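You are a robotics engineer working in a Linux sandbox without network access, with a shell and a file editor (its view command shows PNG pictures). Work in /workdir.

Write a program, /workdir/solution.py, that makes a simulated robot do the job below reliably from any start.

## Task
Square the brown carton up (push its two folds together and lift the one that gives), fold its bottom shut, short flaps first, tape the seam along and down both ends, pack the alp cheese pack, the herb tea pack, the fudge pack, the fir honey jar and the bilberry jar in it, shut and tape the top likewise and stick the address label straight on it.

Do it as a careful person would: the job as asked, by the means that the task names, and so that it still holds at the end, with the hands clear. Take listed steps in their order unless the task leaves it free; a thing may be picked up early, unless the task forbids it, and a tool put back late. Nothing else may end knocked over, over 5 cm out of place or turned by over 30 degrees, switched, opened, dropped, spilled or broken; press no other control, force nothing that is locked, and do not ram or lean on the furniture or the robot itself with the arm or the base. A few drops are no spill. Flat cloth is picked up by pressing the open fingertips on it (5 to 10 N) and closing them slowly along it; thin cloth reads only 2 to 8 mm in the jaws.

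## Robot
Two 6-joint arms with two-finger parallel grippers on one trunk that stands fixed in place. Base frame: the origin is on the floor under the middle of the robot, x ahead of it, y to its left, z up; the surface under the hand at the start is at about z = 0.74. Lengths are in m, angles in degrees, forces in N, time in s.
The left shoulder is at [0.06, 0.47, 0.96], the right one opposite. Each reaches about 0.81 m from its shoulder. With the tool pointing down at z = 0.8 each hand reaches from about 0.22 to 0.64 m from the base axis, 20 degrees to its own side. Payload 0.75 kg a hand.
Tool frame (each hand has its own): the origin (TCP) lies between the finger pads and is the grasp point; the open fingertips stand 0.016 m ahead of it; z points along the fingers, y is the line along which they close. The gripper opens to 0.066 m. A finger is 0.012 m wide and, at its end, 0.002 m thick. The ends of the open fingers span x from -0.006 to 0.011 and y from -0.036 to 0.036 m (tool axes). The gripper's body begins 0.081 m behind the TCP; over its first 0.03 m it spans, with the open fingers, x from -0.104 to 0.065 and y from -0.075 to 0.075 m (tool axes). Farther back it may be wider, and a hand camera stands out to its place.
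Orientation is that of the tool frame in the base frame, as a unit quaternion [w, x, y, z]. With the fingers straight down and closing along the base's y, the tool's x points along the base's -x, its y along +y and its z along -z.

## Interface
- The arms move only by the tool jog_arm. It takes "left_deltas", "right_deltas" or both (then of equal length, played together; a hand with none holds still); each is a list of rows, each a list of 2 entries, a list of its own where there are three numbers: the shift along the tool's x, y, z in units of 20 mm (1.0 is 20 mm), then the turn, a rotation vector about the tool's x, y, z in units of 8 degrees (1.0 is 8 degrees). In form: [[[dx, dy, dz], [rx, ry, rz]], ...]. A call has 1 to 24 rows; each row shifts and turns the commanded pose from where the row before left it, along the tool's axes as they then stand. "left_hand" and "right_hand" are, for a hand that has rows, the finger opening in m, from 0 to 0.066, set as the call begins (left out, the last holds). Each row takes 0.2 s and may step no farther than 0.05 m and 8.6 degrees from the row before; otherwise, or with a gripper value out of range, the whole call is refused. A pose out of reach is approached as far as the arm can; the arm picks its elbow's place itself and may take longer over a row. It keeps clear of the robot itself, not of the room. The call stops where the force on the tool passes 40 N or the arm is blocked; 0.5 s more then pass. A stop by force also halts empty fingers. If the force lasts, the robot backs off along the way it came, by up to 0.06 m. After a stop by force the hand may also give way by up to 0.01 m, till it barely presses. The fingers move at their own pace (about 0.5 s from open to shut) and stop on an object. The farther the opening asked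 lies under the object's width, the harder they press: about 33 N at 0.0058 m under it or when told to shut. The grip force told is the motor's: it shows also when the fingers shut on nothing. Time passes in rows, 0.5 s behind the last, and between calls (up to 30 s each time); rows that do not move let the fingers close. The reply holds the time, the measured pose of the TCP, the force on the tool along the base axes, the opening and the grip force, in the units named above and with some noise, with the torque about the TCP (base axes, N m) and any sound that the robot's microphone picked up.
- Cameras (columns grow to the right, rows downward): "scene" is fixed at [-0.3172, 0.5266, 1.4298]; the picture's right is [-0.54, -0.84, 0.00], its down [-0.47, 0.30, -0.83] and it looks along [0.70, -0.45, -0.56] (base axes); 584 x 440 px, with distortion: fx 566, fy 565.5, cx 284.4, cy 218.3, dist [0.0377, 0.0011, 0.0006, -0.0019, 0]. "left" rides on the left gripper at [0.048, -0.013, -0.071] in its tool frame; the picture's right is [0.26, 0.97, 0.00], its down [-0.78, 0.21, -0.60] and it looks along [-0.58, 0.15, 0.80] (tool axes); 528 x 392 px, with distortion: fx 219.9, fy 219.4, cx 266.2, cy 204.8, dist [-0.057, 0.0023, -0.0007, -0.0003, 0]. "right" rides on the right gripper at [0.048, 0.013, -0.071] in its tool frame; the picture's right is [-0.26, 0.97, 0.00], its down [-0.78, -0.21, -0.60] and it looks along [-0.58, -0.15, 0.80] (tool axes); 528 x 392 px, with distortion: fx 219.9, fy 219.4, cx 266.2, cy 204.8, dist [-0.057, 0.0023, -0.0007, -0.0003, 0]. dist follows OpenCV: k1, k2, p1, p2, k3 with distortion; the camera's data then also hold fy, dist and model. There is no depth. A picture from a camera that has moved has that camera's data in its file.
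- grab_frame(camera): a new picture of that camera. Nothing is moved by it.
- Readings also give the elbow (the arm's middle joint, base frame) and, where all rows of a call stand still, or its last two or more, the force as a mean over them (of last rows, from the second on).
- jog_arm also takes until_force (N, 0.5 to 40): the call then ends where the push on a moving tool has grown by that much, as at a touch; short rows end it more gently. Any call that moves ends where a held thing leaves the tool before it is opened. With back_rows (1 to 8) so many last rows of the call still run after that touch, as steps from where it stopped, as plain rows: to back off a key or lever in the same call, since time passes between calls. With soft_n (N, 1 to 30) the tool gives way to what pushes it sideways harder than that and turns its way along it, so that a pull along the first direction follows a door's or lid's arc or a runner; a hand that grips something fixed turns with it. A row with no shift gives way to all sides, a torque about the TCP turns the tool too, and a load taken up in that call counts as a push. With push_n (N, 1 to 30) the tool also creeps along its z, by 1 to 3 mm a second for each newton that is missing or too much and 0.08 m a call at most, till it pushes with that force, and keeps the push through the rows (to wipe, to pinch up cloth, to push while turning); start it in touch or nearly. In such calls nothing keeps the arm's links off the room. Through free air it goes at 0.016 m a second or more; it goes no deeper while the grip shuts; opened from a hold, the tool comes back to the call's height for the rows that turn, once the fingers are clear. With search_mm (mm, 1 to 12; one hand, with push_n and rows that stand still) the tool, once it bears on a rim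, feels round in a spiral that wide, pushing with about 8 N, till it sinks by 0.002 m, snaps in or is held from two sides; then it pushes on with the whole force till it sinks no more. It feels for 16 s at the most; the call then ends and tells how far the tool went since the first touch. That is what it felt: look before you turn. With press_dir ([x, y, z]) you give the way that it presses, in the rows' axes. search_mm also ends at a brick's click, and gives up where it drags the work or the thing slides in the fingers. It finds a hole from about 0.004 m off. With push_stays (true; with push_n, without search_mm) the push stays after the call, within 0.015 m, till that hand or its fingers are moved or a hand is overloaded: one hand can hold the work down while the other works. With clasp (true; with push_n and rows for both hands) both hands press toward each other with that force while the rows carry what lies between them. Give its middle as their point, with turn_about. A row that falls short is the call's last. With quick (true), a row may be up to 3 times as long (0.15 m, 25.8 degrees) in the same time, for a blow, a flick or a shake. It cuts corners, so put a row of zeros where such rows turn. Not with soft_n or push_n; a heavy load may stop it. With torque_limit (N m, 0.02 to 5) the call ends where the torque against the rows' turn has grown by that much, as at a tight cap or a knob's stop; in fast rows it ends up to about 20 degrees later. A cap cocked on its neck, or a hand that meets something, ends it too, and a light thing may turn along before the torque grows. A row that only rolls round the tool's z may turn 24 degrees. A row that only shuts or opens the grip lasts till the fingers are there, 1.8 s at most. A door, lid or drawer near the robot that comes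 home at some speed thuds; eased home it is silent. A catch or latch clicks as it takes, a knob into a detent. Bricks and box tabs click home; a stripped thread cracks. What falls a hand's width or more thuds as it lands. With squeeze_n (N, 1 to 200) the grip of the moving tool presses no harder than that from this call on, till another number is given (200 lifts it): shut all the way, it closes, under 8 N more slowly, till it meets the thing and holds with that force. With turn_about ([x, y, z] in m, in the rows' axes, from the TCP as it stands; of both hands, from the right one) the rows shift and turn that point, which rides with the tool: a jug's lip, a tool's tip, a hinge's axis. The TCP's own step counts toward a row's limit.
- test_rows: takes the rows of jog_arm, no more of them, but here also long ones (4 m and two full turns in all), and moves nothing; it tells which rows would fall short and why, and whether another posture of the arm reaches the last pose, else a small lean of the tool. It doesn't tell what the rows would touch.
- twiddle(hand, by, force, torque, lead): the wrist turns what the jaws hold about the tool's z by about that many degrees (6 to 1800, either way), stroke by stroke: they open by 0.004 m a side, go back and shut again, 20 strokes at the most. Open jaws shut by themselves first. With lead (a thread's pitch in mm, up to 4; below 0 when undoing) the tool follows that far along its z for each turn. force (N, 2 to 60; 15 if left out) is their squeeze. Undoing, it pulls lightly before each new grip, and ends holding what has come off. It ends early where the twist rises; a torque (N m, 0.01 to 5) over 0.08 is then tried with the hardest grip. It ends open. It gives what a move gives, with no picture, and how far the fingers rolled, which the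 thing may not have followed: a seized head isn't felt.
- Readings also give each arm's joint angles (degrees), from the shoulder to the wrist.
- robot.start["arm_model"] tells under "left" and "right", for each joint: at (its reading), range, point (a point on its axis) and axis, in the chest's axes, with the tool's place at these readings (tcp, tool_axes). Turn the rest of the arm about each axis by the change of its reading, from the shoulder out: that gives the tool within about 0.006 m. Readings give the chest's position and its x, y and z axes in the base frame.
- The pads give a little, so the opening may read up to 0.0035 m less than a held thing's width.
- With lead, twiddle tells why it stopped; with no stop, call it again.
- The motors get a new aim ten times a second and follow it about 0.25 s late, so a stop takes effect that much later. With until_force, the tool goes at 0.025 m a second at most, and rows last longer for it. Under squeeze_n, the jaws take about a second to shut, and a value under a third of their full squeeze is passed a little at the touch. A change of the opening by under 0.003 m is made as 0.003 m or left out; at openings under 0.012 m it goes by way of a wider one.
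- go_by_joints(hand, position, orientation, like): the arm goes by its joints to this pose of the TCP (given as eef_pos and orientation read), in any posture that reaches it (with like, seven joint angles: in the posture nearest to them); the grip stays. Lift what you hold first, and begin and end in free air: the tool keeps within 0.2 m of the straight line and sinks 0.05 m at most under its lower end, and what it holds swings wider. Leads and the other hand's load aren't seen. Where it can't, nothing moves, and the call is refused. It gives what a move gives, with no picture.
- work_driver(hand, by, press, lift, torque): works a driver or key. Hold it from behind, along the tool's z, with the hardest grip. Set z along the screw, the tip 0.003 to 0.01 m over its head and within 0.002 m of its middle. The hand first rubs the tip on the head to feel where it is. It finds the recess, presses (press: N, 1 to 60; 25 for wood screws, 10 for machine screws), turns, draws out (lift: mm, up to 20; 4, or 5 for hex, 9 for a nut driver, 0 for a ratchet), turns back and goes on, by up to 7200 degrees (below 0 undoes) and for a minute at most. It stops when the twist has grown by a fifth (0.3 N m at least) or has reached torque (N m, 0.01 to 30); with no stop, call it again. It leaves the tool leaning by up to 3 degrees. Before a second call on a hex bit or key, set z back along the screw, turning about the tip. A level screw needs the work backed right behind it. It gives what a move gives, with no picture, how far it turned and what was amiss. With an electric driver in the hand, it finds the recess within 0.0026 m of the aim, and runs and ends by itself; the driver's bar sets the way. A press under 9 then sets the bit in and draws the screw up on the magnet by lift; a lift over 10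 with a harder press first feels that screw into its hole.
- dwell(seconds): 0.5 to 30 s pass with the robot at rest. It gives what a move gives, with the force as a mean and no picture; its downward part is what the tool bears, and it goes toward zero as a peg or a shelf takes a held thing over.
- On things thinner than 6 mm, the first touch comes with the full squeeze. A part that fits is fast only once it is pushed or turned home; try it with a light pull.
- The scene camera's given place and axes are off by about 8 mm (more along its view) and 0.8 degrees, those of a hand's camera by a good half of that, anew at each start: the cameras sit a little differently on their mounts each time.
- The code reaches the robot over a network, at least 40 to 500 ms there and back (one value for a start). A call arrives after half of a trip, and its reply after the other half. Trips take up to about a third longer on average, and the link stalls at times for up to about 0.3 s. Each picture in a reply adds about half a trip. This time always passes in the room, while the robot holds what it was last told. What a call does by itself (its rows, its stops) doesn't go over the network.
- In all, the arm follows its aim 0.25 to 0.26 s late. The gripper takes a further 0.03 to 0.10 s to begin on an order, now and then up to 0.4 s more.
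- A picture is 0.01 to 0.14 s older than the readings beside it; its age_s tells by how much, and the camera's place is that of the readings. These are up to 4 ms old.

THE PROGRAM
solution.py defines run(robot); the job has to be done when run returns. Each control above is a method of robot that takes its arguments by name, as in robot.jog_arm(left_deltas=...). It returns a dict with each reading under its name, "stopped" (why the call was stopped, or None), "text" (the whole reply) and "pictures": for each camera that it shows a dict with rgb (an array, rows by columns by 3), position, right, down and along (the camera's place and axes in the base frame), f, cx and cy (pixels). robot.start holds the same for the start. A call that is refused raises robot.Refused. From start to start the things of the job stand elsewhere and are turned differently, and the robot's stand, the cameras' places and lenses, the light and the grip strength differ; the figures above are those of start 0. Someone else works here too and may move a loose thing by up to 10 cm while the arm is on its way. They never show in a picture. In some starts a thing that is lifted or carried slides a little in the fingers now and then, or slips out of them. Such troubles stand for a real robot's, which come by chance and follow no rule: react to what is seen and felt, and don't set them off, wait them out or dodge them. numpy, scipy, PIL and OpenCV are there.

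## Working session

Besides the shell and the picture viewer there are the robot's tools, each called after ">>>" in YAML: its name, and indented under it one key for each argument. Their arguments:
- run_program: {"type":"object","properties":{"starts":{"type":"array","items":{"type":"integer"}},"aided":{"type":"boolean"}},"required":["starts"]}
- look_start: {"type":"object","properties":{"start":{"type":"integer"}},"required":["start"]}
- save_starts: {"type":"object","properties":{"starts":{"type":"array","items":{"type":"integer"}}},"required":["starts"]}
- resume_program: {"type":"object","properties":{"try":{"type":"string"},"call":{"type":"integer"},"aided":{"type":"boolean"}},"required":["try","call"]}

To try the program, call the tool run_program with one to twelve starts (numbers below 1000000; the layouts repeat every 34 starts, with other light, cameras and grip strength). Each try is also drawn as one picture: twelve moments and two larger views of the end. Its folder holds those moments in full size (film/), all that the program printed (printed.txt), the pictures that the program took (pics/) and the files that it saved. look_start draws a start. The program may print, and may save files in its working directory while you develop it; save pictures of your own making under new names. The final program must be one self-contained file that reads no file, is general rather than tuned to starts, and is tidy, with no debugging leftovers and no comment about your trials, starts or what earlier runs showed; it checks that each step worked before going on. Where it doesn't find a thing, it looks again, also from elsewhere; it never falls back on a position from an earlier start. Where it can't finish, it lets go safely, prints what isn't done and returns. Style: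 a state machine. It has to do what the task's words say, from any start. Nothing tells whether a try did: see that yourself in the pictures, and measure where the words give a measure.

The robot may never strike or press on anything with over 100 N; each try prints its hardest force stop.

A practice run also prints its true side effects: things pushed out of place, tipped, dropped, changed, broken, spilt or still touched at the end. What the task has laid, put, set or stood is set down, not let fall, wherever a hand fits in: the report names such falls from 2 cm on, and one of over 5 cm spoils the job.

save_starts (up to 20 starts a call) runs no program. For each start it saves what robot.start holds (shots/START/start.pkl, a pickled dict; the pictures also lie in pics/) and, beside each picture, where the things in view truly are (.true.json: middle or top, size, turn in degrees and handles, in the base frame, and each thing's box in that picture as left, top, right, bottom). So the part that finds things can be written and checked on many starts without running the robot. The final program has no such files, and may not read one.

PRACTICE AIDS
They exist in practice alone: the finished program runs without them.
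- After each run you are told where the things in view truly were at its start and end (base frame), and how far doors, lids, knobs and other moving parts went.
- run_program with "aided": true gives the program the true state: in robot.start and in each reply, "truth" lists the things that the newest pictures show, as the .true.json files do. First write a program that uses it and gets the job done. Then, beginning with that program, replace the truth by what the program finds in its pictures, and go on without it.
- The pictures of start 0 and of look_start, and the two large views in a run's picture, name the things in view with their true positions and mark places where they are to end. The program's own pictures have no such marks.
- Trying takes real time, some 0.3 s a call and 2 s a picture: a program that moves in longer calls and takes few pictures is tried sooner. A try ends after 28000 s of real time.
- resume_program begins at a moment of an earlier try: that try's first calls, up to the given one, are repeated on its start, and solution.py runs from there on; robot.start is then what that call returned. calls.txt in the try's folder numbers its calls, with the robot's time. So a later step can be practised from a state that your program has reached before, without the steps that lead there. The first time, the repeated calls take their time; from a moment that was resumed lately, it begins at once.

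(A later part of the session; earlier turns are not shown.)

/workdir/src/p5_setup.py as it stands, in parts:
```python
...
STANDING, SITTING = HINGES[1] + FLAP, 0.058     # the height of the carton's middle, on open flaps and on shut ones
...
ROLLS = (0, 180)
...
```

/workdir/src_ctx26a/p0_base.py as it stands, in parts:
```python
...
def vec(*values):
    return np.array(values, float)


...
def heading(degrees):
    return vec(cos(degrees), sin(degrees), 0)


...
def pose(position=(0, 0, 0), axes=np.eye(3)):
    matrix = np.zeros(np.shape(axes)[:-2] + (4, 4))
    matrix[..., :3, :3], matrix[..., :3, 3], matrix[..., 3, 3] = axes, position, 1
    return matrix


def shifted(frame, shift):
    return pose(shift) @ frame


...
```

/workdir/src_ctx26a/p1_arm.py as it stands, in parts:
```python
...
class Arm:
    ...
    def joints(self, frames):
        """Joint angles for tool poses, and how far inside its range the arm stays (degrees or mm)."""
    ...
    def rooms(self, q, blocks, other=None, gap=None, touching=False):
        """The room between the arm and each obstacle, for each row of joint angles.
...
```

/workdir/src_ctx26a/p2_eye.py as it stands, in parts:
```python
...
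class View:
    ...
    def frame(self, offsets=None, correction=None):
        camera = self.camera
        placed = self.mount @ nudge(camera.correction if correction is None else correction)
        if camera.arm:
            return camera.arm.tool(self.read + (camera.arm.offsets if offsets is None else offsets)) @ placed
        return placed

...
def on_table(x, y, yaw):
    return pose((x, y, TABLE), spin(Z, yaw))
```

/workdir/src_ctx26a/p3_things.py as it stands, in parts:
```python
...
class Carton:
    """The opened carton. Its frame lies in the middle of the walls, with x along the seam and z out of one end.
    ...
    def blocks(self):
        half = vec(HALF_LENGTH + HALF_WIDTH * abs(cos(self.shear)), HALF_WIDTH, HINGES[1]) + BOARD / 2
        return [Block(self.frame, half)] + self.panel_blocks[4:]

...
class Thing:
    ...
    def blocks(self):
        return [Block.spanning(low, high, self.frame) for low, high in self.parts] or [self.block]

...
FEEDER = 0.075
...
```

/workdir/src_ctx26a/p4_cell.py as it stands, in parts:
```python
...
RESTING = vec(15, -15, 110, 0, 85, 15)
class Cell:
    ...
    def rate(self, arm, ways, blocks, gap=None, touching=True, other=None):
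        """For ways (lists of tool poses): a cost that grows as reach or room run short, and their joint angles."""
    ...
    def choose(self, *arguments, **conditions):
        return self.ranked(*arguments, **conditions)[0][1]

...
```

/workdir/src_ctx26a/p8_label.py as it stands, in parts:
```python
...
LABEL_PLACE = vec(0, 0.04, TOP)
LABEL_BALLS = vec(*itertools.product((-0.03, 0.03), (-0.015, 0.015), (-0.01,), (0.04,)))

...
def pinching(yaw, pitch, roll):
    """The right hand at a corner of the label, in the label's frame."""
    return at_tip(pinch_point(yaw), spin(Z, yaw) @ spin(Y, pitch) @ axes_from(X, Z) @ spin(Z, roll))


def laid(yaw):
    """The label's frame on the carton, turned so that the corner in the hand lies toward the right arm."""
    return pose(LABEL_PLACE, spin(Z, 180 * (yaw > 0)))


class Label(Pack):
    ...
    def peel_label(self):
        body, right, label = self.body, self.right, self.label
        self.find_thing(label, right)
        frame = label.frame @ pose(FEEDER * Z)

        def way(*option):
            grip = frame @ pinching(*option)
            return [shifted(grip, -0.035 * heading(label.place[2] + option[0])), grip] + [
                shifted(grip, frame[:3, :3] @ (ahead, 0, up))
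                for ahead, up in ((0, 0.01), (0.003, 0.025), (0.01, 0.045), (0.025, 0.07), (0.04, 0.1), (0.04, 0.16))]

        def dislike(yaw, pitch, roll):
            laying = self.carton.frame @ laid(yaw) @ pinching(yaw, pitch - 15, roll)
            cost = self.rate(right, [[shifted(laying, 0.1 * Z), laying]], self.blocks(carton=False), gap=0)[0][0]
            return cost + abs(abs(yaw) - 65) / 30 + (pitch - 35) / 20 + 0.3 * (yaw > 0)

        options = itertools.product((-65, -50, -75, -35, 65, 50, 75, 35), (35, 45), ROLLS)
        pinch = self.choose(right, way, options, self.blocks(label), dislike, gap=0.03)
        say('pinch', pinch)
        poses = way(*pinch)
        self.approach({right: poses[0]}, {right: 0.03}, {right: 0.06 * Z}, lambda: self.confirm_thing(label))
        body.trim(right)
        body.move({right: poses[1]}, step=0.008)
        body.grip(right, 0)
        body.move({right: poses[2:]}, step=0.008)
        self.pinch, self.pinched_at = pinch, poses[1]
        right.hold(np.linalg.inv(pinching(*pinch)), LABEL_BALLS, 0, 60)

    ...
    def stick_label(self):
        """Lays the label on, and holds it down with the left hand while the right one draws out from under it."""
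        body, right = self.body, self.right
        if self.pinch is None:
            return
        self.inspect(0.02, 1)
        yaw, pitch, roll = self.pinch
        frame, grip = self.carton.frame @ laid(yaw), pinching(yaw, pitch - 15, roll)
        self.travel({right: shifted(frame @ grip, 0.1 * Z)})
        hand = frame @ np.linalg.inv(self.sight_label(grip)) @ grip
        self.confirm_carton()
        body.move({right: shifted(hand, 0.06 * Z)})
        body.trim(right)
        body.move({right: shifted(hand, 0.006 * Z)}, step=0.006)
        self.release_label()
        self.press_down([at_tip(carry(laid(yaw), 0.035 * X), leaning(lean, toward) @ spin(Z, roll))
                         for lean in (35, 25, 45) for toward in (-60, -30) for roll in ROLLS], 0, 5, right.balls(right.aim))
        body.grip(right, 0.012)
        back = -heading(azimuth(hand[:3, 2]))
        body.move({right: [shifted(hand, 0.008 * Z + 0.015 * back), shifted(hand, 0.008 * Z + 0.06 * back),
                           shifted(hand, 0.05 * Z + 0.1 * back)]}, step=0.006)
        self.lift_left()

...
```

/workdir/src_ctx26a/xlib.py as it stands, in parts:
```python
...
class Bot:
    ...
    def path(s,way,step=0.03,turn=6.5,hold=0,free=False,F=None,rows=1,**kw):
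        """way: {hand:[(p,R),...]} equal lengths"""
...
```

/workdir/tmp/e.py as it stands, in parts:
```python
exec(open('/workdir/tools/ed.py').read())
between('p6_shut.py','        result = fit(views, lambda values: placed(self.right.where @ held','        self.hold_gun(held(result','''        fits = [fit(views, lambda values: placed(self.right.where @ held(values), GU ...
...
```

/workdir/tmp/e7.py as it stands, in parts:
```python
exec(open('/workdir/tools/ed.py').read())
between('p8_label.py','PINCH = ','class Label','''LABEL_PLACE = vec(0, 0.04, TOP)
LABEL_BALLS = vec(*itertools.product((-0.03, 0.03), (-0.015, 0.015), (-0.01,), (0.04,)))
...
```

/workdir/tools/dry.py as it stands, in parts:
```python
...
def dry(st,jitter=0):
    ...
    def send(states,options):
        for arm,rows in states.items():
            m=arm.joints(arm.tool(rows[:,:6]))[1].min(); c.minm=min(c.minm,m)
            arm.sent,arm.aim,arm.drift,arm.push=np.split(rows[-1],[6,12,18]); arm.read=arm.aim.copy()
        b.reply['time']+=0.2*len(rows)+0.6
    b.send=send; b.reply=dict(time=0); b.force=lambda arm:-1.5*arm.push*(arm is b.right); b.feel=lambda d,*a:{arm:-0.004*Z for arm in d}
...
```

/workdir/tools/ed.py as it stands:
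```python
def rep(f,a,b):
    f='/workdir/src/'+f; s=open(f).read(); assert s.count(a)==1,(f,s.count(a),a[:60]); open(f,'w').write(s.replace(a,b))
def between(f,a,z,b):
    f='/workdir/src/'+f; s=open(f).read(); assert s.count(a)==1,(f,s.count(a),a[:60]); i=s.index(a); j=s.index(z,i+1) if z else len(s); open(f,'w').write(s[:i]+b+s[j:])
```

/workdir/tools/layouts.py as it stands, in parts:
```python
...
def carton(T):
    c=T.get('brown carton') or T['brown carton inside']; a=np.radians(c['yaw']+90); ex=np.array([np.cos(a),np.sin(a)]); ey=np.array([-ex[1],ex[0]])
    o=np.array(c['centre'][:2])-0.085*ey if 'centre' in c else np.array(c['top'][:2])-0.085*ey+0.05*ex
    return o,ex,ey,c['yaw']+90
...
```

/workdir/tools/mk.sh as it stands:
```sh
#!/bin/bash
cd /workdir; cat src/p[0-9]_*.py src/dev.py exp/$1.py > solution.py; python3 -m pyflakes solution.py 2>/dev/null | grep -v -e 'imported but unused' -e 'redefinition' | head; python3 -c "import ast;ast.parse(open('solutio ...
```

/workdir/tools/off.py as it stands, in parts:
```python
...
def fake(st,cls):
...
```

```bash
cd /workdir && cat > tmp/lab.py <<'E'
import sys; sys.path.insert(0,'/workdir/tools')
exec(open('/workdir/tools/off.py').read())
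def say(*a): pass
for st in map(int,sys.argv[1:]):
    c=fake(st,Job); c.loose=[c.gun,c.label]; c.flat=None; c.upright=True
    c.carton=Carton(on_table(0.37,-0.02,155)@pose(SITTING*Z),90,np.full(4,90.),np.full(4,90.))
    right=c.right; right.aim=RESTING.copy(); p0=c.label.place.copy()
    for d in [(0,0,0),(-0.006,0,0),(-0.012,0,0),(-0.018,0,0),(-0.006,0.006,-3),(-0.006,-0.006,3)]:
        c.label.place=p0+d; label=c.label; frame=label.frame@pose(FEEDER*Z)
        def way(*option):
            grip = frame @ pinching(*option)
            return [shifted(grip, -0.035 * heading(label.place[2] + option[0])), grip] + [shifted(grip, frame[:3, :3] @ (ahead, 0, up)) for ahead, up in ((0, 0.01), (0.003, 0.025), (0.01, 0.045), (0.025, 0.07), (0.04, 0.1), (0.04, 0.16))]
        opts=list(itertools.product((-65,-50,-75,-35,-85,-95,65,50,75,35,85,95),(35,45,55),ROLLS))
        costs,q=c.rate(right,[way(*o) for o in opts],c.blocks(label),gap=0.03)
        lay=[c.rate(right,[[shifted(L,0.1*Z),L]],c.blocks(carton=False),gap=0)[0][0] for L in [c.carton.frame@laid(o[0])@pinching(o[0],o[1]-15,o[2]) for o in opts]]
        print(st,d,[(o,round(float(a),1),round(float(b),1)) for o,a,b in zip(opts,costs,lay) if np.isfinite(a+b)][:7])
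E
python3 tmp/lab.py 7 4 | cut -c1-260; grep -h "pinch (" runs/0[7-9]*_start{7,41,75,109,143,4,38,72,106,140}/printed.txt runs/10*_start{143,177,140,174}/printed.txt 2>/dev/null | sort | uniq -c
```

```text
7 (0, 0, 0) [((-75, 45, 0), 2.8, 0.0), ((-75, 45, 180), 2.8, 0.0), ((-75, 55, 0), 1.1, 0.0), ((-85, 35, 0), 0.4, 0.0), ((-85, 35, 180), 0.4, 0.0), ((-85, 45, 0), 0.3, 0.0), ((-85, 45, 180), 0.3, 0.0)]
7 (-0.006, 0, 0) [((-75, 55, 0), 2.4, 0.0), ((-85, 35, 0), 1.3, 0.0), ((-85, 35, 180), 1.3, 0.0), ((-85, 45, 0), 1.1, 0.0), ((-85, 45, 180), 1.1, 0.0), ((-85, 55, 0), 0.4, 0.0), ((-95, 35, 0), 0.0, 0.0)]
7 (-0.012, 0, 0) [((-85, 35, 0), 2.7, 0.0), ((-85, 35, 180), 2.7, 0.0), ((-85, 45, 0), 2.4, 0.0), ((-85, 45, 180), 2.4, 0.0), ((-85, 55, 0), 1.3, 0.0), ((-95, 35, 0), 0.5, 0.0), ((-95, 35, 180), 0.5, 0.0)]
7 (-0.018, 0, 0) [((-85, 55, 0), 2.7, 0.0), ((-95, 35, 0), 1.5, 0.0), ((-95, 35, 180), 1.5, 0.0), ((-95, 45, 0), 1.4, 0.2), ((-95, 45, 180), 1.4, 0.2)]
7 (-0.006, 0.006, -3) [((-75, 45, 0), 2.8, 0.0), ((-75, 45, 180), 2.8, 0.0), ((-75, 55, 0), 1.2, 0.0), ((-85, 35, 0), 0.5, 0.0), ((-85, 35, 180), 0.5, 0.0), ((-85, 45, 0), 0.5, 0.0), ((-85, 45, 180), 0.5, 0.0)]
7 (-0.006, -0.006, 3) [((-85, 35, 0), 2.4, 0.0), ((-85, 35, 180), 2.4, 0.0), ((-85, 45, 0), 2.0, 0.0), ((-85, 45, 180), 2.0, 0.0), ((-85, 55, 0), 0.9, 0.0), ((-95, 35, 0), 0.3, 0.0), ((-95, 35, 180), 0.3, 0.0)]
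4 (0, 0, 0) [((-65, 35, 0), 0.0, 0.0), ((-65, 35, 180), 0.0, 0.0), ((-65, 45, 0), 0.0, 0.0), ((-65, 45, 180), 0.0, 0.0), ((-65, 55, 0), 0.0, 0.0), ((-50, 35, 0), 0.5, 0.0), ((-50, 35, 180), 0.4, 0.0)]
4 (-0.006, 0, 0) [((-65, 35, 0), 0.0, 0.0), ((-65, 35, 180), 0.0, 0.0), ((-65, 45, 0), 0.0, 0.0), ((-65, 45, 180), 0.0, 0.0), ((-65, 55, 0), 0.0, 0.0), ((-50, 35, 0), 1.3, 0.0), ((-50, 35, 180), 1.3, 0.0)]
4 (-0.012, 0, 0) [((-65, 35, 0), 0.0, 0.0), ((-65, 35, 180), 0.0, 0.0), ((-65, 45, 0), 0.0, 0.0), ((-65, 45, 180), 0.0, 0.0), ((-65, 55, 0), 0.1, 0.0), ((-50, 35, 0), 2.5, 0.0), ((-50, 35, 180), 2.5, 0.0)]
4 (-0.018, 0, 0) [((-65, 35, 0), 0.0, 0.0), ((-65, 35, 180), 0.0, 0.0), ((-65, 45, 0), 0.0, 0.0), ((-65, 45, 180), 0.0, 0.0), ((-65, 55, 0), 0.3, 0.0), ((-50, 45, 180), 2.8, 0.0), ((-75, 35, 0), 0.0, 0.0)]
4 (-0.006, 0.006, -3) [((-65, 35, 0), 0.0, 0.0), ((-65, 35, 180), 0.0, 0.0), ((-65, 45, 0), 0.0, 0.0), ((-65, 45, 180), 0.0, 0.0), ((-65, 55, 0), 0.0, 0.0), ((-50, 35, 0), 0.2, 0.0), ((-50, 35, 180), 0.2, 0.0)]
4 (-0.006, -0.006, 3) [((-65, 35, 0), 0.0, 0.0), ((-65, 35, 180), 0.0, 0.0), ((-65, 45, 0), 0.0, 0.0), ((-65, 45, 180), 0.0, 0.0), ((-65, 55, 0), 1.1, 0.0), ((-50, 45, 180), 1.6, 0.0), ((-75, 35, 0), 0.0, 0.0)]
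      1 [1152 1670s] pinch (-75, 45, 0)
      1 [670 1221s] pinch (-75, 45, 0)
      1 [865 1696s] pinch (-65, 35, 0)
      1 [966 1483s] pinch (-65, 35, 0)
```

```bash
cd /workdir && cat >> tmp/lab.py <<'E'
    c.label.place=p0+(-0.006,0,0); frame=label.frame@pose(FEEDER*Z)
    for o in [(-75,45,0),(-75,45,180),(-80,45,0),(-80,50,0),(-75,50,0)]:
        q,m=right.joints(np.array(way(*o))); R=right.rooms(q,c.blocks(label),None,0.03,True)
        print(o,m.round(),(R.min(0)*1000).round(),R.argmin(0),len(R),q[1].round())
E
python3 tmp/lab.py 7 | tail -n 5 | cut -c1-260
```

```text
(-75, 45, 0) [38. 32. 32. 33. 34. 36. 35. 24.] [-7. -5.  3. 16. 36. 60. 71. 95.] [14 14 14 14 14 17 17 17] 18 [  60.   14.  140.  -27.   67. -106.]
(-75, 45, 180) [38. 32. 32. 33. 34. 36. 35. 24.] [ -7.  -5.   3.  16.  36.  65.  80. 100.] [14 14 14 14 14 14 17 17] 18 [ 60.  14. 140. -27.  67.  74.]
(-80, 45, 0) [40. 33. 34. 34. 35. 38. 33. 22.] [ -1.  -1.   6.  18.  38.  67.  82. 103.] [14 14 14 14 14 14 17 17] 18 [  58.   15.  139.  -25.   69. -105.]
(-80, 50, 0) [37. 31. 31. 32. 34. 37. 36. 25.] [  2.   2.   8.  21.  41.  64.  77. 102.] [14 14 14 14 14 17 17 17] 18 [  56.   11.  141.  -24.   65. -108.]
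(-75, 50, 0) [36. 30. 30. 31. 32. 35. 38. 26.] [-2. -1.  5. 19. 40. 54. 67. 94.] [14 14 14 14 14 17 17 17] 18 [  58.   10.  142.  -26.   64. -109.]
```

```bash
cd /workdir && python3 - <<'E'
exec(open('/workdir/tools/ed.py').read())
rep('p8_label.py',"""LABEL_BALLS = vec(""","""PINCHES = [(side * yaw, pitch, roll) for side in (-1, 1)
           for yaw, pitch in [*itertools.product((65, 50, 75, 35), (35, 45)), (80, 50)] for roll in ROLLS]
LABEL_BALLS = vec(""")
rep('p8_label.py',"""def laid(yaw):""","""def laying(yaw, pitch, roll):
    \"\"\"The same as the label is laid on. The hand is flatter then, so that the label does not buckle.\"\"\"
    return pinching(yaw, min(pitch - 15, 30), roll)


def laid(yaw):""")
rep('p8_label.py',"""            laying = self.carton.frame @ laid(yaw) @ pinching(yaw, pitch - 15, roll)
            cost = self.rate(right, [[shifted(laying, 0.1 * Z), laying]], self.blocks(carton=False), gap=0)[0][0]
""","""            hand = self.carton.frame @ laid(yaw) @ laying(yaw, pitch, roll)
            cost = self.rate(right, [[shifted(hand, 0.1 * Z), hand]], self.blocks(carton=False), gap=0)[0][0]
""")
rep('p8_label.py',"""        options = itertools.product((-65, -50, -75, -35, 65, 50, 75, 35), (35, 45), ROLLS)
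        pinch = self.choose(right, way, options, self.blocks(label), dislike, gap=0.03)
""","""        pinch = self.choose(right, way, PINCHES, self.blocks(label), dislike, gap=0.03)
""")
rep('p8_label.py',"""        yaw, pitch, roll = self.pinch
        frame, grip = self.carton.frame @ laid(yaw), pinching(yaw, pitch - 15, roll)
""","""        yaw = self.pinch[0]
        frame, grip = self.carton.frame @ laid(yaw), laying(*self.pinch)
""")
E
grep -n "laying" src/p*.py | cut -c1-120; N=1 J=1 timeout 300 python3 tools/dry.py 7 | cut -c1-250; bash tools/mk.sh j
```

```text
src/p8_label.py:21:def laying(yaw, pitch, roll):
src/p8_label.py:49:            hand = self.carton.frame @ laid(yaw) @ laying(yaw, pitch, roll)
src/p8_label.py:100:        frame, grip = self.carton.frame @ laid(yaw), laying(*self.pinch)
7 10s mgun3.6/-0 (36,-6,156 c0.0 s0.0 g0.0) FAIL tape0/0: the tape does not take on the carton's end ['lay_tape', 'roll_up']
```

```bash
cd /workdir && sed -i "s/        b.reply\['time'\]+=0.2\*len(rows)+0.6/        b.reply['time']+=0.2*len(rows)+0.6; b.sounds.append('rip')/" tools/dry.py && N=1 J=1 timeout 300 python3 tools/dry.py 7 | cut -c1-250; tail -n 1 solution.py
```

```text
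7 32s mgun3.6/-0 (36,-6,156 c0.0 s0.0 g0.0) (37,-2,154 c0.0 s0.0 g0.0) (-80, 50, 0)
def main(robot): drive(robot)
```

>>> run_program:
  starts: [194,195,196,197,198,199,200,201,202,203,204,211]
  aided: true

```text
start 194: the program ran to its end; ended at 1390 s after 799 calls; force stops 0; side effects: none; picture: runs/110_start194/film.png
truly, at the start (base frame, m): brown carton middle [0.397, 0.053, 0.742], turned -74.0 degrees; alp cheese pack middle [0.286, 0.268, 0.761], turned 174.0 degrees; brown carton inside top [0.349, 0.04, 0.828], turned -74.0 degrees; herb tea pack middle [0.49, 0.284, 0.762], turned -89.0 degrees; fudge pack middle [0.408, 0.405, 0.756], turned -82.0 degrees; fir honey jar middle [0.309, 0.402, 0.764], turned -22.0 degrees; bilberry jar middle [0.502, 0.414, 0.764], turned -35.0 degrees; address label middle [0.485, -0.485, 0.815], turned -88.0 degrees; brown carton left bottom flap middle [0.296, 0.061, 0.749], turned to 0.0 degrees (shut 90.0, open 0.0); brown carton front bottom flap middle [0.302, 0.027, 0.742], turned to 0.0 degrees (shut 90.0, open 0.0); brown carton back bottom flap middle [0.348, -0.137, 0.752], turned to 0.0 degrees (shut 90.0, open 0.0); brown carton left wall middle [0.387, 0.087, 0.749], turned to 2.0 degrees (shut 90.0, open 0.0); brown carton back wall middle [0.443, -0.11, 0.752], turned to 178.0 degrees (shut 90.0, open 0.0); brown carton left top flap middle [0.479, 0.113, 0.749], turned to 0.0 degrees (shut 90.0, open 0.0); brown carton front top flap middle [0.492, 0.08, 0.742], turned to 0.0 degrees (shut 90.0, open 0.0); brown carton back top flap middle [0.538, -0.083, 0.752], turned to 0.0 degrees (shut 90.0, open 0.0)
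truly, at the end (base frame, m): brown carton middle [0.401, 0.057, 0.797], turned -27.0 degrees; address label middle [0.346, -0.055, 0.855], turned 62.0 degrees; label feeder middle [0.51, -0.484, 0.777], turned -88.0 degrees; red tape gun middle [0.491, -0.284, 0.769], turned -1.0 degrees; brown carton back wall middle [0.326, -0.099, 0.797], turned to 91.8 degrees (shut 90.0, open 0.0); brown carton back top flap middle [0.346, -0.061, 0.853], turned to 90.2 degrees (shut 90.0, open 0.0); brown carton right top flap middle [0.433, -0.058, 0.849], turned to 89.9 degrees (shut 90.0, open 0.0); brown carton front top flap middle [0.381, 0.019, 0.853], turned to 90.2 degrees (shut 90.0, open 0.0); brown carton left top flap middle [0.294, 0.016, 0.849], turned to 89.9 degrees (shut 90.0, open 0.0); brown carton right wall middle [0.472, -0.077, 0.797], turned to 88.2 degrees (shut 90.0, open 0.0); brown carton left wall middle [0.255, 0.034, 0.797], turned to 88.2 degrees (shut 90.0, open 0.0)
truly, parts that move: brown carton left bottom flap turns from 90 (shut) to 0 (open) degrees: 0 at the start, 0 to 139.1 on the way, 89.7 at the end; brown carton front bottom flap turns from 90 (shut) to 0 (open) degrees: 0 at the start, -0.6 to 90.3 on the way, 90 at the end; brown carton back bottom flap turns from 90 (shut) to 0 (open) degrees: 0 at the start, -2.6 to 90.3 on the way, 90 at the end; brown carton left wall turns from 90 (shut) to 0 (open) degrees: 2 at the start, 2 to 135 on the way, 88.2 at the end; brown carton back wall turns from 90 (shut) to 0 (open) degrees: 178 at the start, 45 to 178 on the way, 91.8 at the end; brown carton left top flap turns from 90 (shut) to 0 (open) degrees: 0 at the start, -87.3 to 127.1 on the way, 89.9 at the end; brown carton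 front top flap turns from 90 (shut) to 0 (open) degrees: 0 at the start, -85.1 to 90.3 on the way, 90.2 at the end; brown carton back top flap turns from 90 (shut) to 0 (open) degrees: 0 at the start, -85.8 to 90.3 on the way, 90.2 at the end

start 195: the program ran to its end; ended at 1377 s after 766 calls; force stops 0; side effects: none; picture: runs/110_start195/film.png
truly, at the start (base frame, m): brown carton middle [0.439, 0.139, 0.742], turned -94.0 degrees; alp cheese pack middle [0.292, 0.405, 0.761], turned -165.0 degrees; brown carton inside top [0.39, 0.142, 0.828], turned -94.0 degrees; herb tea pack middle [0.345, 0.486, 0.762], turned -6.0 degrees; fudge pack middle [0.453, 0.552, 0.756], turned -63.0 degrees; fir honey jar middle [0.568, 0.396, 0.764], turned 117.0 degrees; bilberry jar middle [0.547, 0.307, 0.764], turned 28.0 degrees; address label middle [0.393, -0.4, 0.815], turned -90.0 degrees; brown carton back bottom flap middle [0.33, -0.024, 0.752], turned to 0.0 degrees (shut 90.0, open 0.0); brown carton front bottom flap middle [0.341, 0.145, 0.742], turned to 0.0 degrees (shut 90.0, open 0.0); brown carton back wall middle [0.428, -0.031, 0.752], turned to 178.0 degrees (shut 90.0, open 0.0); brown carton left bottom flap middle [0.347, 0.18, 0.749], turned to 0.0 degrees (shut 90.0, open 0.0); brown carton left wall middle [0.441, 0.174, 0.749], turned to 2.0 degrees (shut 90.0, open 0.0); brown carton back top flap middle [0.527, -0.037, 0.752], turned to 0.0 degrees (shut 90.0, open 0.0); brown carton front top flap middle [0.538, 0.133, 0.742], turned to 0.0 degrees (shut 90.0, open 0.0); brown carton left top flap middle [0.536, 0.168, 0.749], turned to 0.0 degrees (shut 90.0, open 0.0)
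truly, at the end (base frame, m): brown carton middle [0.392, 0.066, 0.797], turned -26.0 degrees; address label middle [0.341, -0.048, 0.855], turned 64.0 degrees; label feeder middle [0.419, -0.4, 0.777], turned -90.0 degrees; red tape gun middle [0.442, -0.241, 0.769], turned 5.0 degrees; brown carton back wall middle [0.318, -0.091, 0.797], turned to 90.6 degrees (shut 90.0, open 0.0); brown carton back top flap middle [0.337, -0.052, 0.853], turned to 90.2 degrees (shut 90.0, open 0.0); brown carton right top flap middle [0.426, -0.047, 0.849], turned to 90.0 degrees (shut 90.0, open 0.0); brown carton front top flap middle [0.374, 0.027, 0.853], turned to 90.2 degrees (shut 90.0, open 0.0); brown carton left top flap middle [0.285, 0.022, 0.849], turned to 90.0 degrees (shut 90.0, open 0.0); brown carton right wall middle [0.465, -0.066, 0.797], turned to 89.4 degrees (shut 90.0, open 0.0); brown carton left wall middle [0.246, 0.041, 0.797], turned to 89.4 degrees (shut 90.0, open 0.0)
truly, parts that move: brown carton back bottom flap turns from 90 (shut) to 0 (open) degrees: 0 at the start, -2.5 to 90.3 on the way, 90 at the end; brown carton front bottom flap turns from 90 (shut) to 0 (open) degrees: 0 at the start, 0 to 90.3 on the way, 90 at the end; brown carton back wall turns from 90 (shut) to 0 (open) degrees: 178 at the start, 45 to 178 on the way, 90.6 at the end; brown carton left bottom flap turns from 90 (shut) to 0 (open) degrees: 0 at the start, 0 to 147.9 on the way, 89.7 at the end; brown carton left wall turns from 90 (shut) to 0 (open) degrees: 2 at the start, 2 to 135 on the way, 89.4 at the end; brown carton back top flap turns from 90 (shut) to 0 (open) degrees: 0 at the start, -84.4 to 90.3 on the way, 90.2 at the end; brown carton front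 top flap turns from 90 (shut) to 0 (open) degrees: 0 at the start, -82.2 to 90.3 on the way, 90.2 at the end; brown carton left top flap turns from 90 (shut) to 0 (open) degrees: 0 at the start, -87.2 to 127 on the way, 90 at the end

start 196: the program ran to its end; ended at 1419 s after 760 calls; force stops 0; side effects: none; picture: runs/110_start196/film.png
truly, at the start (base frame, m): brown carton middle [0.44, 0.028, 0.742], turned -87.0 degrees; alp cheese pack middle [0.337, 0.386, 0.761], turned 1.0 degrees; brown carton inside top [0.39, 0.026, 0.828], turned -87.0 degrees; herb tea pack middle [0.453, 0.402, 0.762], turned -158.0 degrees; fudge pack middle [0.454, 0.253, 0.756], turned 106.0 degrees; fir honey jar middle [0.558, 0.224, 0.764], turned 50.0 degrees; bilberry jar middle [0.329, 0.291, 0.764], turned -17.0 degrees; address label middle [0.395, -0.58, 0.815], turned -114.0 degrees; brown carton front bottom flap middle [0.341, 0.024, 0.742], turned to 0.0 degrees (shut 90.0, open 0.0); brown carton left bottom flap middle [0.344, 0.059, 0.749], turned to 0.0 degrees (shut 90.0, open 0.0); brown carton back bottom flap middle [0.349, -0.146, 0.752], turned to 0.0 degrees (shut 90.0, open 0.0); brown carton left wall middle [0.438, 0.063, 0.749], turned to 2.0 degrees (shut 90.0, open 0.0); brown carton back wall middle [0.447, -0.141, 0.752], turned to 178.0 degrees (shut 90.0, open 0.0); brown carton front top flap middle [0.539, 0.033, 0.742], turned to 0.0 degrees (shut 90.0, open 0.0); brown carton left top flap middle [0.533, 0.068, 0.749], turned to 0.0 degrees (shut 90.0, open 0.0); brown carton back top flap middle [0.546, -0.137, 0.752], turned to 0.0 degrees (shut 90.0, open 0.0)
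truly, at the end (base frame, m): brown carton middle [0.394, 0.056, 0.797], turned -26.0 degrees; address label middle [0.342, -0.059, 0.855], turned 63.0 degrees; red tape gun middle [0.471, -0.379, 0.769], turned -5.0 degrees; label feeder middle [0.419, -0.59, 0.777], turned -113.0 degrees; brown carton back wall middle [0.32, -0.102, 0.797], turned to 90.9 degrees (shut 90.0, open 0.0); brown carton back top flap middle [0.339, -0.063, 0.853], turned to 90.2 degrees (shut 90.0, open 0.0); brown carton right top flap middle [0.428, -0.058, 0.849], turned to 89.9 degrees (shut 90.0, open 0.0); brown carton right wall middle [0.467, -0.076, 0.797], turned to 89.1 degrees (shut 90.0, open 0.0); brown carton front top flap middle [0.375, 0.017, 0.853], turned to 90.2 degrees (shut 90.0, open 0.0); brown carton left top flap middle [0.286, 0.012, 0.849], turned to 89.9 degrees (shut 90.0, open 0.0); brown carton left wall middle [0.247, 0.03, 0.797], turned to 89.1 degrees (shut 90.0, open 0.0); brown carton back bottom flap middle [0.339, -0.063, 0.742], turned to 90.0 degrees (shut 90.0, open 0.0)
truly, parts that move: brown carton front bottom flap turns from 90 (shut) to 0 (open) degrees: 0 at the start, -1.5 to 90.3 on the way, 90 at the end; brown carton left bottom flap turns from 90 (shut) to 0 (open) degrees: 0 at the start, 0 to 139.8 on the way, 89.7 at the end; brown carton back bottom flap turns from 90 (shut) to 0 (open) degrees: 0 at the start, -2.7 to 90.3 on the way, 90 at the end; brown carton left wall turns from 90 (shut) to 0 (open) degrees: 2 at the start, 2 to 91.2 on the way, 89.1 at the end; brown carton back wall turns from 90 (shut) to 0 (open) degrees: 178 at the start, 45 to 178 on the way, 90.9 at the end; brown carton front top flap turns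 from 90 (shut) to 0 (open) degrees: 0 at the start, -82.4 to 90.3 on the way, 90.2 at the end; brown carton left top flap turns from 90 (shut) to 0 (open) degrees: 0 at the start, -86.1 to 127.1 on the way, 89.9 at the end; brown carton back top flap turns from 90 (shut) to 0 (open) degrees: 0 at the start, -86 to 90.3 on the way, 90.2 at the end

start 197: the program ran to its end; ended at 1607 s after 838 calls; force stops 0; side effects: none; picture: runs/110_start197/film.png
truly, at the start (base frame, m): brown carton middle [0.332, -0.044, 0.742], turned -83.0 degrees; alp cheese pack middle [0.235, 0.16, 0.761], turned -178.0 degrees; brown carton inside top [0.283, -0.05, 0.829], turned -83.0 degrees; herb tea pack middle [0.353, 0.177, 0.762], turned -159.0 degrees; fudge pack middle [0.541, 0.236, 0.756], turned 147.0 degrees; fir honey jar middle [0.492, 0.342, 0.764], turned -28.0 degrees; bilberry jar middle [0.247, 0.318, 0.764], turned 175.0 degrees; address label middle [0.32, -0.553, 0.815], turned -94.0 degrees; brown carton left bottom flap middle [0.234, -0.021, 0.749], turned to 0.0 degrees (shut 90.0, open 0.0); brown carton front bottom flap middle [0.234, -0.056, 0.742], turned to 0.0 degrees (shut 90.0, open 0.0); brown carton left wall middle [0.328, -0.009, 0.749], turned to 2.0 degrees (shut 90.0, open 0.0); brown carton back bottom flap middle [0.255, -0.225, 0.752], turned to 0.0 degrees (shut 90.0, open 0.0); brown carton back wall middle [0.353, -0.212, 0.752], turned to 178.0 degrees (shut 90.0, open 0.0); brown carton left top flap middle [0.422, 0.003, 0.749], turned to 0.0 degrees (shut 90.0, open 0.0); brown carton front top flap middle [0.43, -0.032, 0.742], turned to 0.0 degrees (shut 90.0, open 0.0); brown carton back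 top flap middle [0.451, -0.2, 0.752], turned to 0.0 degrees (shut 90.0, open 0.0)
truly, at the end (base frame, m): brown carton middle [0.396, 0.056, 0.797], turned -26.0 degrees; address label middle [0.344, -0.057, 0.855], turned 62.0 degrees; red tape gun middle [0.372, -0.395, 0.769], turned -1.0 degrees; label feeder middle [0.345, -0.555, 0.777], turned -94.0 degrees; brown carton back top flap middle [0.343, -0.063, 0.853], turned to 90.2 degrees (shut 90.0, open 0.0); brown carton back wall middle [0.324, -0.102, 0.797], turned to 91.5 degrees (shut 90.0, open 0.0); brown carton right top flap middle [0.43, -0.058, 0.849], turned to 89.9 degrees (shut 90.0, open 0.0); brown carton right wall middle [0.469, -0.076, 0.797], turned to 88.5 degrees (shut 90.0, open 0.0); brown carton front top flap middle [0.377, 0.017, 0.853], turned to 90.2 degrees (shut 90.0, open 0.0); brown carton left top flap middle [0.29, 0.013, 0.849], turned to 89.9 degrees (shut 90.0, open 0.0); brown carton left wall middle [0.25, 0.031, 0.797], turned to 88.5 degrees (shut 90.0, open 0.0)
truly, parts that move: brown carton left bottom flap turns from 90 (shut) to 0 (open) degrees: 0 at the start, 0 to 138.9 on the way, 89.7 at the end; brown carton front bottom flap turns from 90 (shut) to 0 (open) degrees: 0 at the start, -1.1 to 90.3 on the way, 90 at the end; brown carton left wall turns from 90 (shut) to 0 (open) degrees: 2 at the start, 2 to 135 on the way, 88.5 at the end; brown carton back bottom flap turns from 90 (shut) to 0 (open) degrees: 0 at the start, -2.5 to 90.3 on the way, 90 at the end; brown carton back wall turns from 90 (shut) to 0 (open) degrees: 178 at the start, 45 to 178 on the way, 91.5 at the end; brown carton left top flap turns from 90 (shut) to 0 (open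) degrees: 0 at the start, -86.8 to 127.1 on the way, 89.9 at the end; brown carton front top flap turns from 90 (shut) to 0 (open) degrees: 0 at the start, -82.1 to 90.3 on the way, 90.2 at the end; brown carton back top flap turns from 90 (shut) to 0 (open) degrees: 0 at the start, -83.4 to 90.3 on the way, 90.2 at the end

start 198: the program ran to its end; ended at 1362 s after 787 calls; force stops 0; side effects: none; picture: runs/110_start198/film.png
truly, at the start (base frame, m): brown carton middle [0.319, 0.145, 0.742], turned -77.0 degrees; alp cheese pack middle [0.241, 0.441, 0.761], turned -57.0 degrees; brown carton inside top [0.271, 0.134, 0.828], turned -77.0 degrees; herb tea pack middle [0.343, 0.35, 0.762], turned 94.0 degrees; fudge pack middle [0.527, 0.327, 0.756], turned -37.0 degrees; fir honey jar middle [0.378, 0.475, 0.764], turned 175.0 degrees; bilberry jar middle [0.47, 0.528, 0.764], turned 154.0 degrees; address label middle [0.358, -0.372, 0.815], turned -88.0 degrees; brown carton back wall middle [0.357, -0.02, 0.752], turned to 178.0 degrees (shut 90.0, open 0.0); brown carton back top flap middle [0.453, 0.002, 0.752], turned to 0.0 degrees (shut 90.0, open 0.0); brown carton back bottom flap middle [0.261, -0.042, 0.752], turned to 0.0 degrees (shut 90.0, open 0.0); brown carton left wall middle [0.311, 0.18, 0.749], turned to 2.0 degrees (shut 90.0, open 0.0); brown carton front top flap middle [0.415, 0.167, 0.742], turned to 0.0 degrees (shut 90.0, open 0.0); brown carton front bottom flap middle [0.223, 0.123, 0.742], turned to 0.0 degrees (shut 90.0, open 0.0); brown carton left top flap middle [0.404, 0.201, 0.749], turned to 0.0 degrees (shut 90.0, open 0.0); brown carton left bottom flap middle [0.219, 0.159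, 0.749], turned to 0.0 degrees (shut 90.0, open 0.0)
truly, at the end (base frame, m): brown carton middle [0.388, 0.092, 0.797], turned -23.0 degrees; address label middle [0.339, -0.026, 0.855], turned 68.0 degrees; label feeder middle [0.384, -0.372, 0.777], turned -87.0 degrees; red tape gun middle [0.449, -0.215, 0.769], turned 14.0 degrees; brown carton front top flap middle [0.371, 0.053, 0.853], turned to 90.2 degrees (shut 90.0, open 0.0); brown carton left top flap middle [0.284, 0.044, 0.849], turned to 89.9 degrees (shut 90.0, open 0.0); brown carton back wall middle [0.324, -0.069, 0.797], turned to 91.9 degrees (shut 90.0, open 0.0); brown carton back top flap middle [0.341, -0.03, 0.853], turned to 90.2 degrees (shut 90.0, open 0.0); brown carton left wall middle [0.244, 0.06, 0.797], turned to 88.1 degrees (shut 90.0, open 0.0); brown carton right top flap middle [0.428, -0.021, 0.849], turned to 89.9 degrees (shut 90.0, open 0.0)
truly, parts that move: brown carton back wall turns from 90 (shut) to 0 (open) degrees: 178 at the start, 45 to 178 on the way, 91.9 at the end; brown carton back top flap turns from 90 (shut) to 0 (open) degrees: 0 at the start, -86.8 to 90.3 on the way, 90.2 at the end; brown carton back bottom flap turns from 90 (shut) to 0 (open) degrees: 0 at the start, -2.6 to 90.4 on the way, 90 at the end; brown carton left wall turns from 90 (shut) to 0 (open) degrees: 2 at the start, 2 to 135 on the way, 88.1 at the end; brown carton front top flap turns from 90 (shut) to 0 (open) degrees: 0 at the start, -81.5 to 90.3 on the way, 90.2 at the end; brown carton front bottom flap turns from 90 (shut) to 0 (open) degrees: 0 at the start, 0 to 90.4 on the way, 90 at the end; brown carton left top flap turns from 90 (shut) to 0 (open) degrees: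 0 at the start, -88.1 to 127 on the way, 89.9 at the end; brown carton left bottom flap turns from 90 (shut) to 0 (open) degrees: 0 at the start, 0 to 147.8 on the way, 89.7 at the end

start 199: the program ran to its end; ended at 1280 s after 803 calls; force stops 0; side effects: none; picture: runs/110_start199/film.png
truly, at the start (base frame, m): brown carton middle [0.468, -0.015, 0.742], turned -90.0 degrees; alp cheese pack middle [0.37, 0.239, 0.761], turned 99.0 degrees; brown carton inside top [0.418, -0.015, 0.828], turned -90.0 degrees; herb tea pack middle [0.453, 0.2, 0.762], turned -87.0 degrees; fudge pack middle [0.569, 0.336, 0.756], turned -73.0 degrees; fir honey jar middle [0.422, 0.397, 0.764], turned -142.0 degrees; bilberry jar middle [0.623, 0.208, 0.764], turned -100.0 degrees; address label middle [0.443, -0.55, 0.815], turned -90.0 degrees; brown carton front bottom flap middle [0.369, -0.015, 0.742], turned to 0.0 degrees (shut 90.0, open 0.0); brown carton left bottom flap middle [0.373, 0.02, 0.749], turned to 0.0 degrees (shut 90.0, open 0.0); brown carton back bottom flap middle [0.369, -0.185, 0.752], turned to 0.0 degrees (shut 90.0, open 0.0); brown carton left wall middle [0.468, 0.02, 0.749], turned to 2.0 degrees (shut 90.0, open 0.0); brown carton back wall middle [0.468, -0.185, 0.752], turned to 178.0 degrees (shut 90.0, open 0.0); brown carton left top flap middle [0.563, 0.02, 0.749], turned to 0.0 degrees (shut 90.0, open 0.0); brown carton front top flap middle [0.567, -0.015, 0.742], turned to 0.0 degrees (shut 90.0, open 0.0); brown carton back top flap middle [0.567, -0.185, 0.752], turned to 0.0 degrees (shut 90.0, open 0.0)
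truly, at the end (base frame, m): brown carton middle [0.394, 0.07, 0.797], turned -25.0 degrees; address label middle [0.347, -0.043, 0.855], turned 65.0 degrees; red tape gun middle [0.496, -0.388, 0.769], turned -7.0 degrees; label feeder middle [0.469, -0.551, 0.777], turned -89.0 degrees; brown carton back wall middle [0.326, -0.09, 0.797], turned to 91.7 degrees (shut 90.0, open 0.0); brown carton back top flap middle [0.344, -0.05, 0.853], turned to 90.2 degrees (shut 90.0, open 0.0); brown carton right top flap middle [0.431, -0.044, 0.849], turned to 90.0 degrees (shut 90.0, open 0.0); brown carton front top flap middle [0.376, 0.031, 0.853], turned to 90.2 degrees (shut 90.0, open 0.0); brown carton left top flap middle [0.289, 0.024, 0.849], turned to 90.0 degrees (shut 90.0, open 0.0); brown carton right wall middle [0.471, -0.061, 0.797], turned to 88.3 degrees (shut 90.0, open 0.0); brown carton left wall middle [0.249, 0.041, 0.797], turned to 88.3 degrees (shut 90.0, open 0.0)
truly, parts that move: brown carton front bottom flap turns from 90 (shut) to 0 (open) degrees: 0 at the start, 0 to 90.3 on the way, 90 at the end; brown carton left bottom flap turns from 90 (shut) to 0 (open) degrees: 0 at the start, 0 to 148.7 on the way, 89.7 at the end; brown carton back bottom flap turns from 90 (shut) to 0 (open) degrees: 0 at the start, -2.6 to 90.3 on the way, 90 at the end; brown carton left wall turns from 90 (shut) to 0 (open) degrees: 2 at the start, 2 to 135 on the way, 88.3 at the end; brown carton back wall turns from 90 (shut) to 0 (open) degrees: 178 at the start, 45 to 178 on the way, 91.7 at the end; brown carton left top flap turns from 90 (shut) to 0 (open) degrees: 0 at the start, -85.4 to 127 on the way, 90 at the end; brown carton front top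 flap turns from 90 (shut) to 0 (open) degrees: 0 at the start, -81.7 to 90.3 on the way, 90.2 at the end; brown carton back top flap turns from 90 (shut) to 0 (open) degrees: 0 at the start, -82.5 to 90.3 on the way, 90.2 at the end

start 200: the program ran to its end; ended at 1458 s after 790 calls; force stops 0; side effects: none; picture: runs/110_start200/film.png
truly, at the start (base frame, m): brown carton middle [0.368, 0.035, 0.742], turned -90.0 degrees; alp cheese pack middle [0.235, 0.228, 0.761], turned -37.0 degrees; brown carton inside top [0.318, 0.035, 0.828], turned -90.0 degrees; herb tea pack middle [0.355, 0.232, 0.762], turned 34.0 degrees; fudge pack middle [0.521, 0.301, 0.756], turned 38.0 degrees; fir honey jar middle [0.318, 0.436, 0.764], turned -114.0 degrees; bilberry jar middle [0.416, 0.421, 0.764], turned 85.0 degrees; address label middle [0.343, -0.5, 0.815], turned -90.0 degrees; brown carton left wall middle [0.368, 0.07, 0.749], turned to 2.0 degrees (shut 90.0, open 0.0); brown carton back wall middle [0.368, -0.135, 0.752], turned to 178.0 degrees (shut 90.0, open 0.0); brown carton front bottom flap middle [0.269, 0.035, 0.742], turned to 0.0 degrees (shut 90.0, open 0.0); brown carton left bottom flap middle [0.273, 0.07, 0.749], turned to 0.0 degrees (shut 90.0, open 0.0); brown carton back bottom flap middle [0.269, -0.135, 0.752], turned to 0.0 degrees (shut 90.0, open 0.0); brown carton front top flap middle [0.467, 0.035, 0.742], turned to 0.0 degrees (shut 90.0, open 0.0); brown carton left top flap middle [0.463, 0.07, 0.749], turned to 0.0 degrees (shut 90.0, open 0.0); brown carton back top flap middle [0.467, -0.135, 0.752], turned to 0.0 degrees (shut 90.0, open 0.0)
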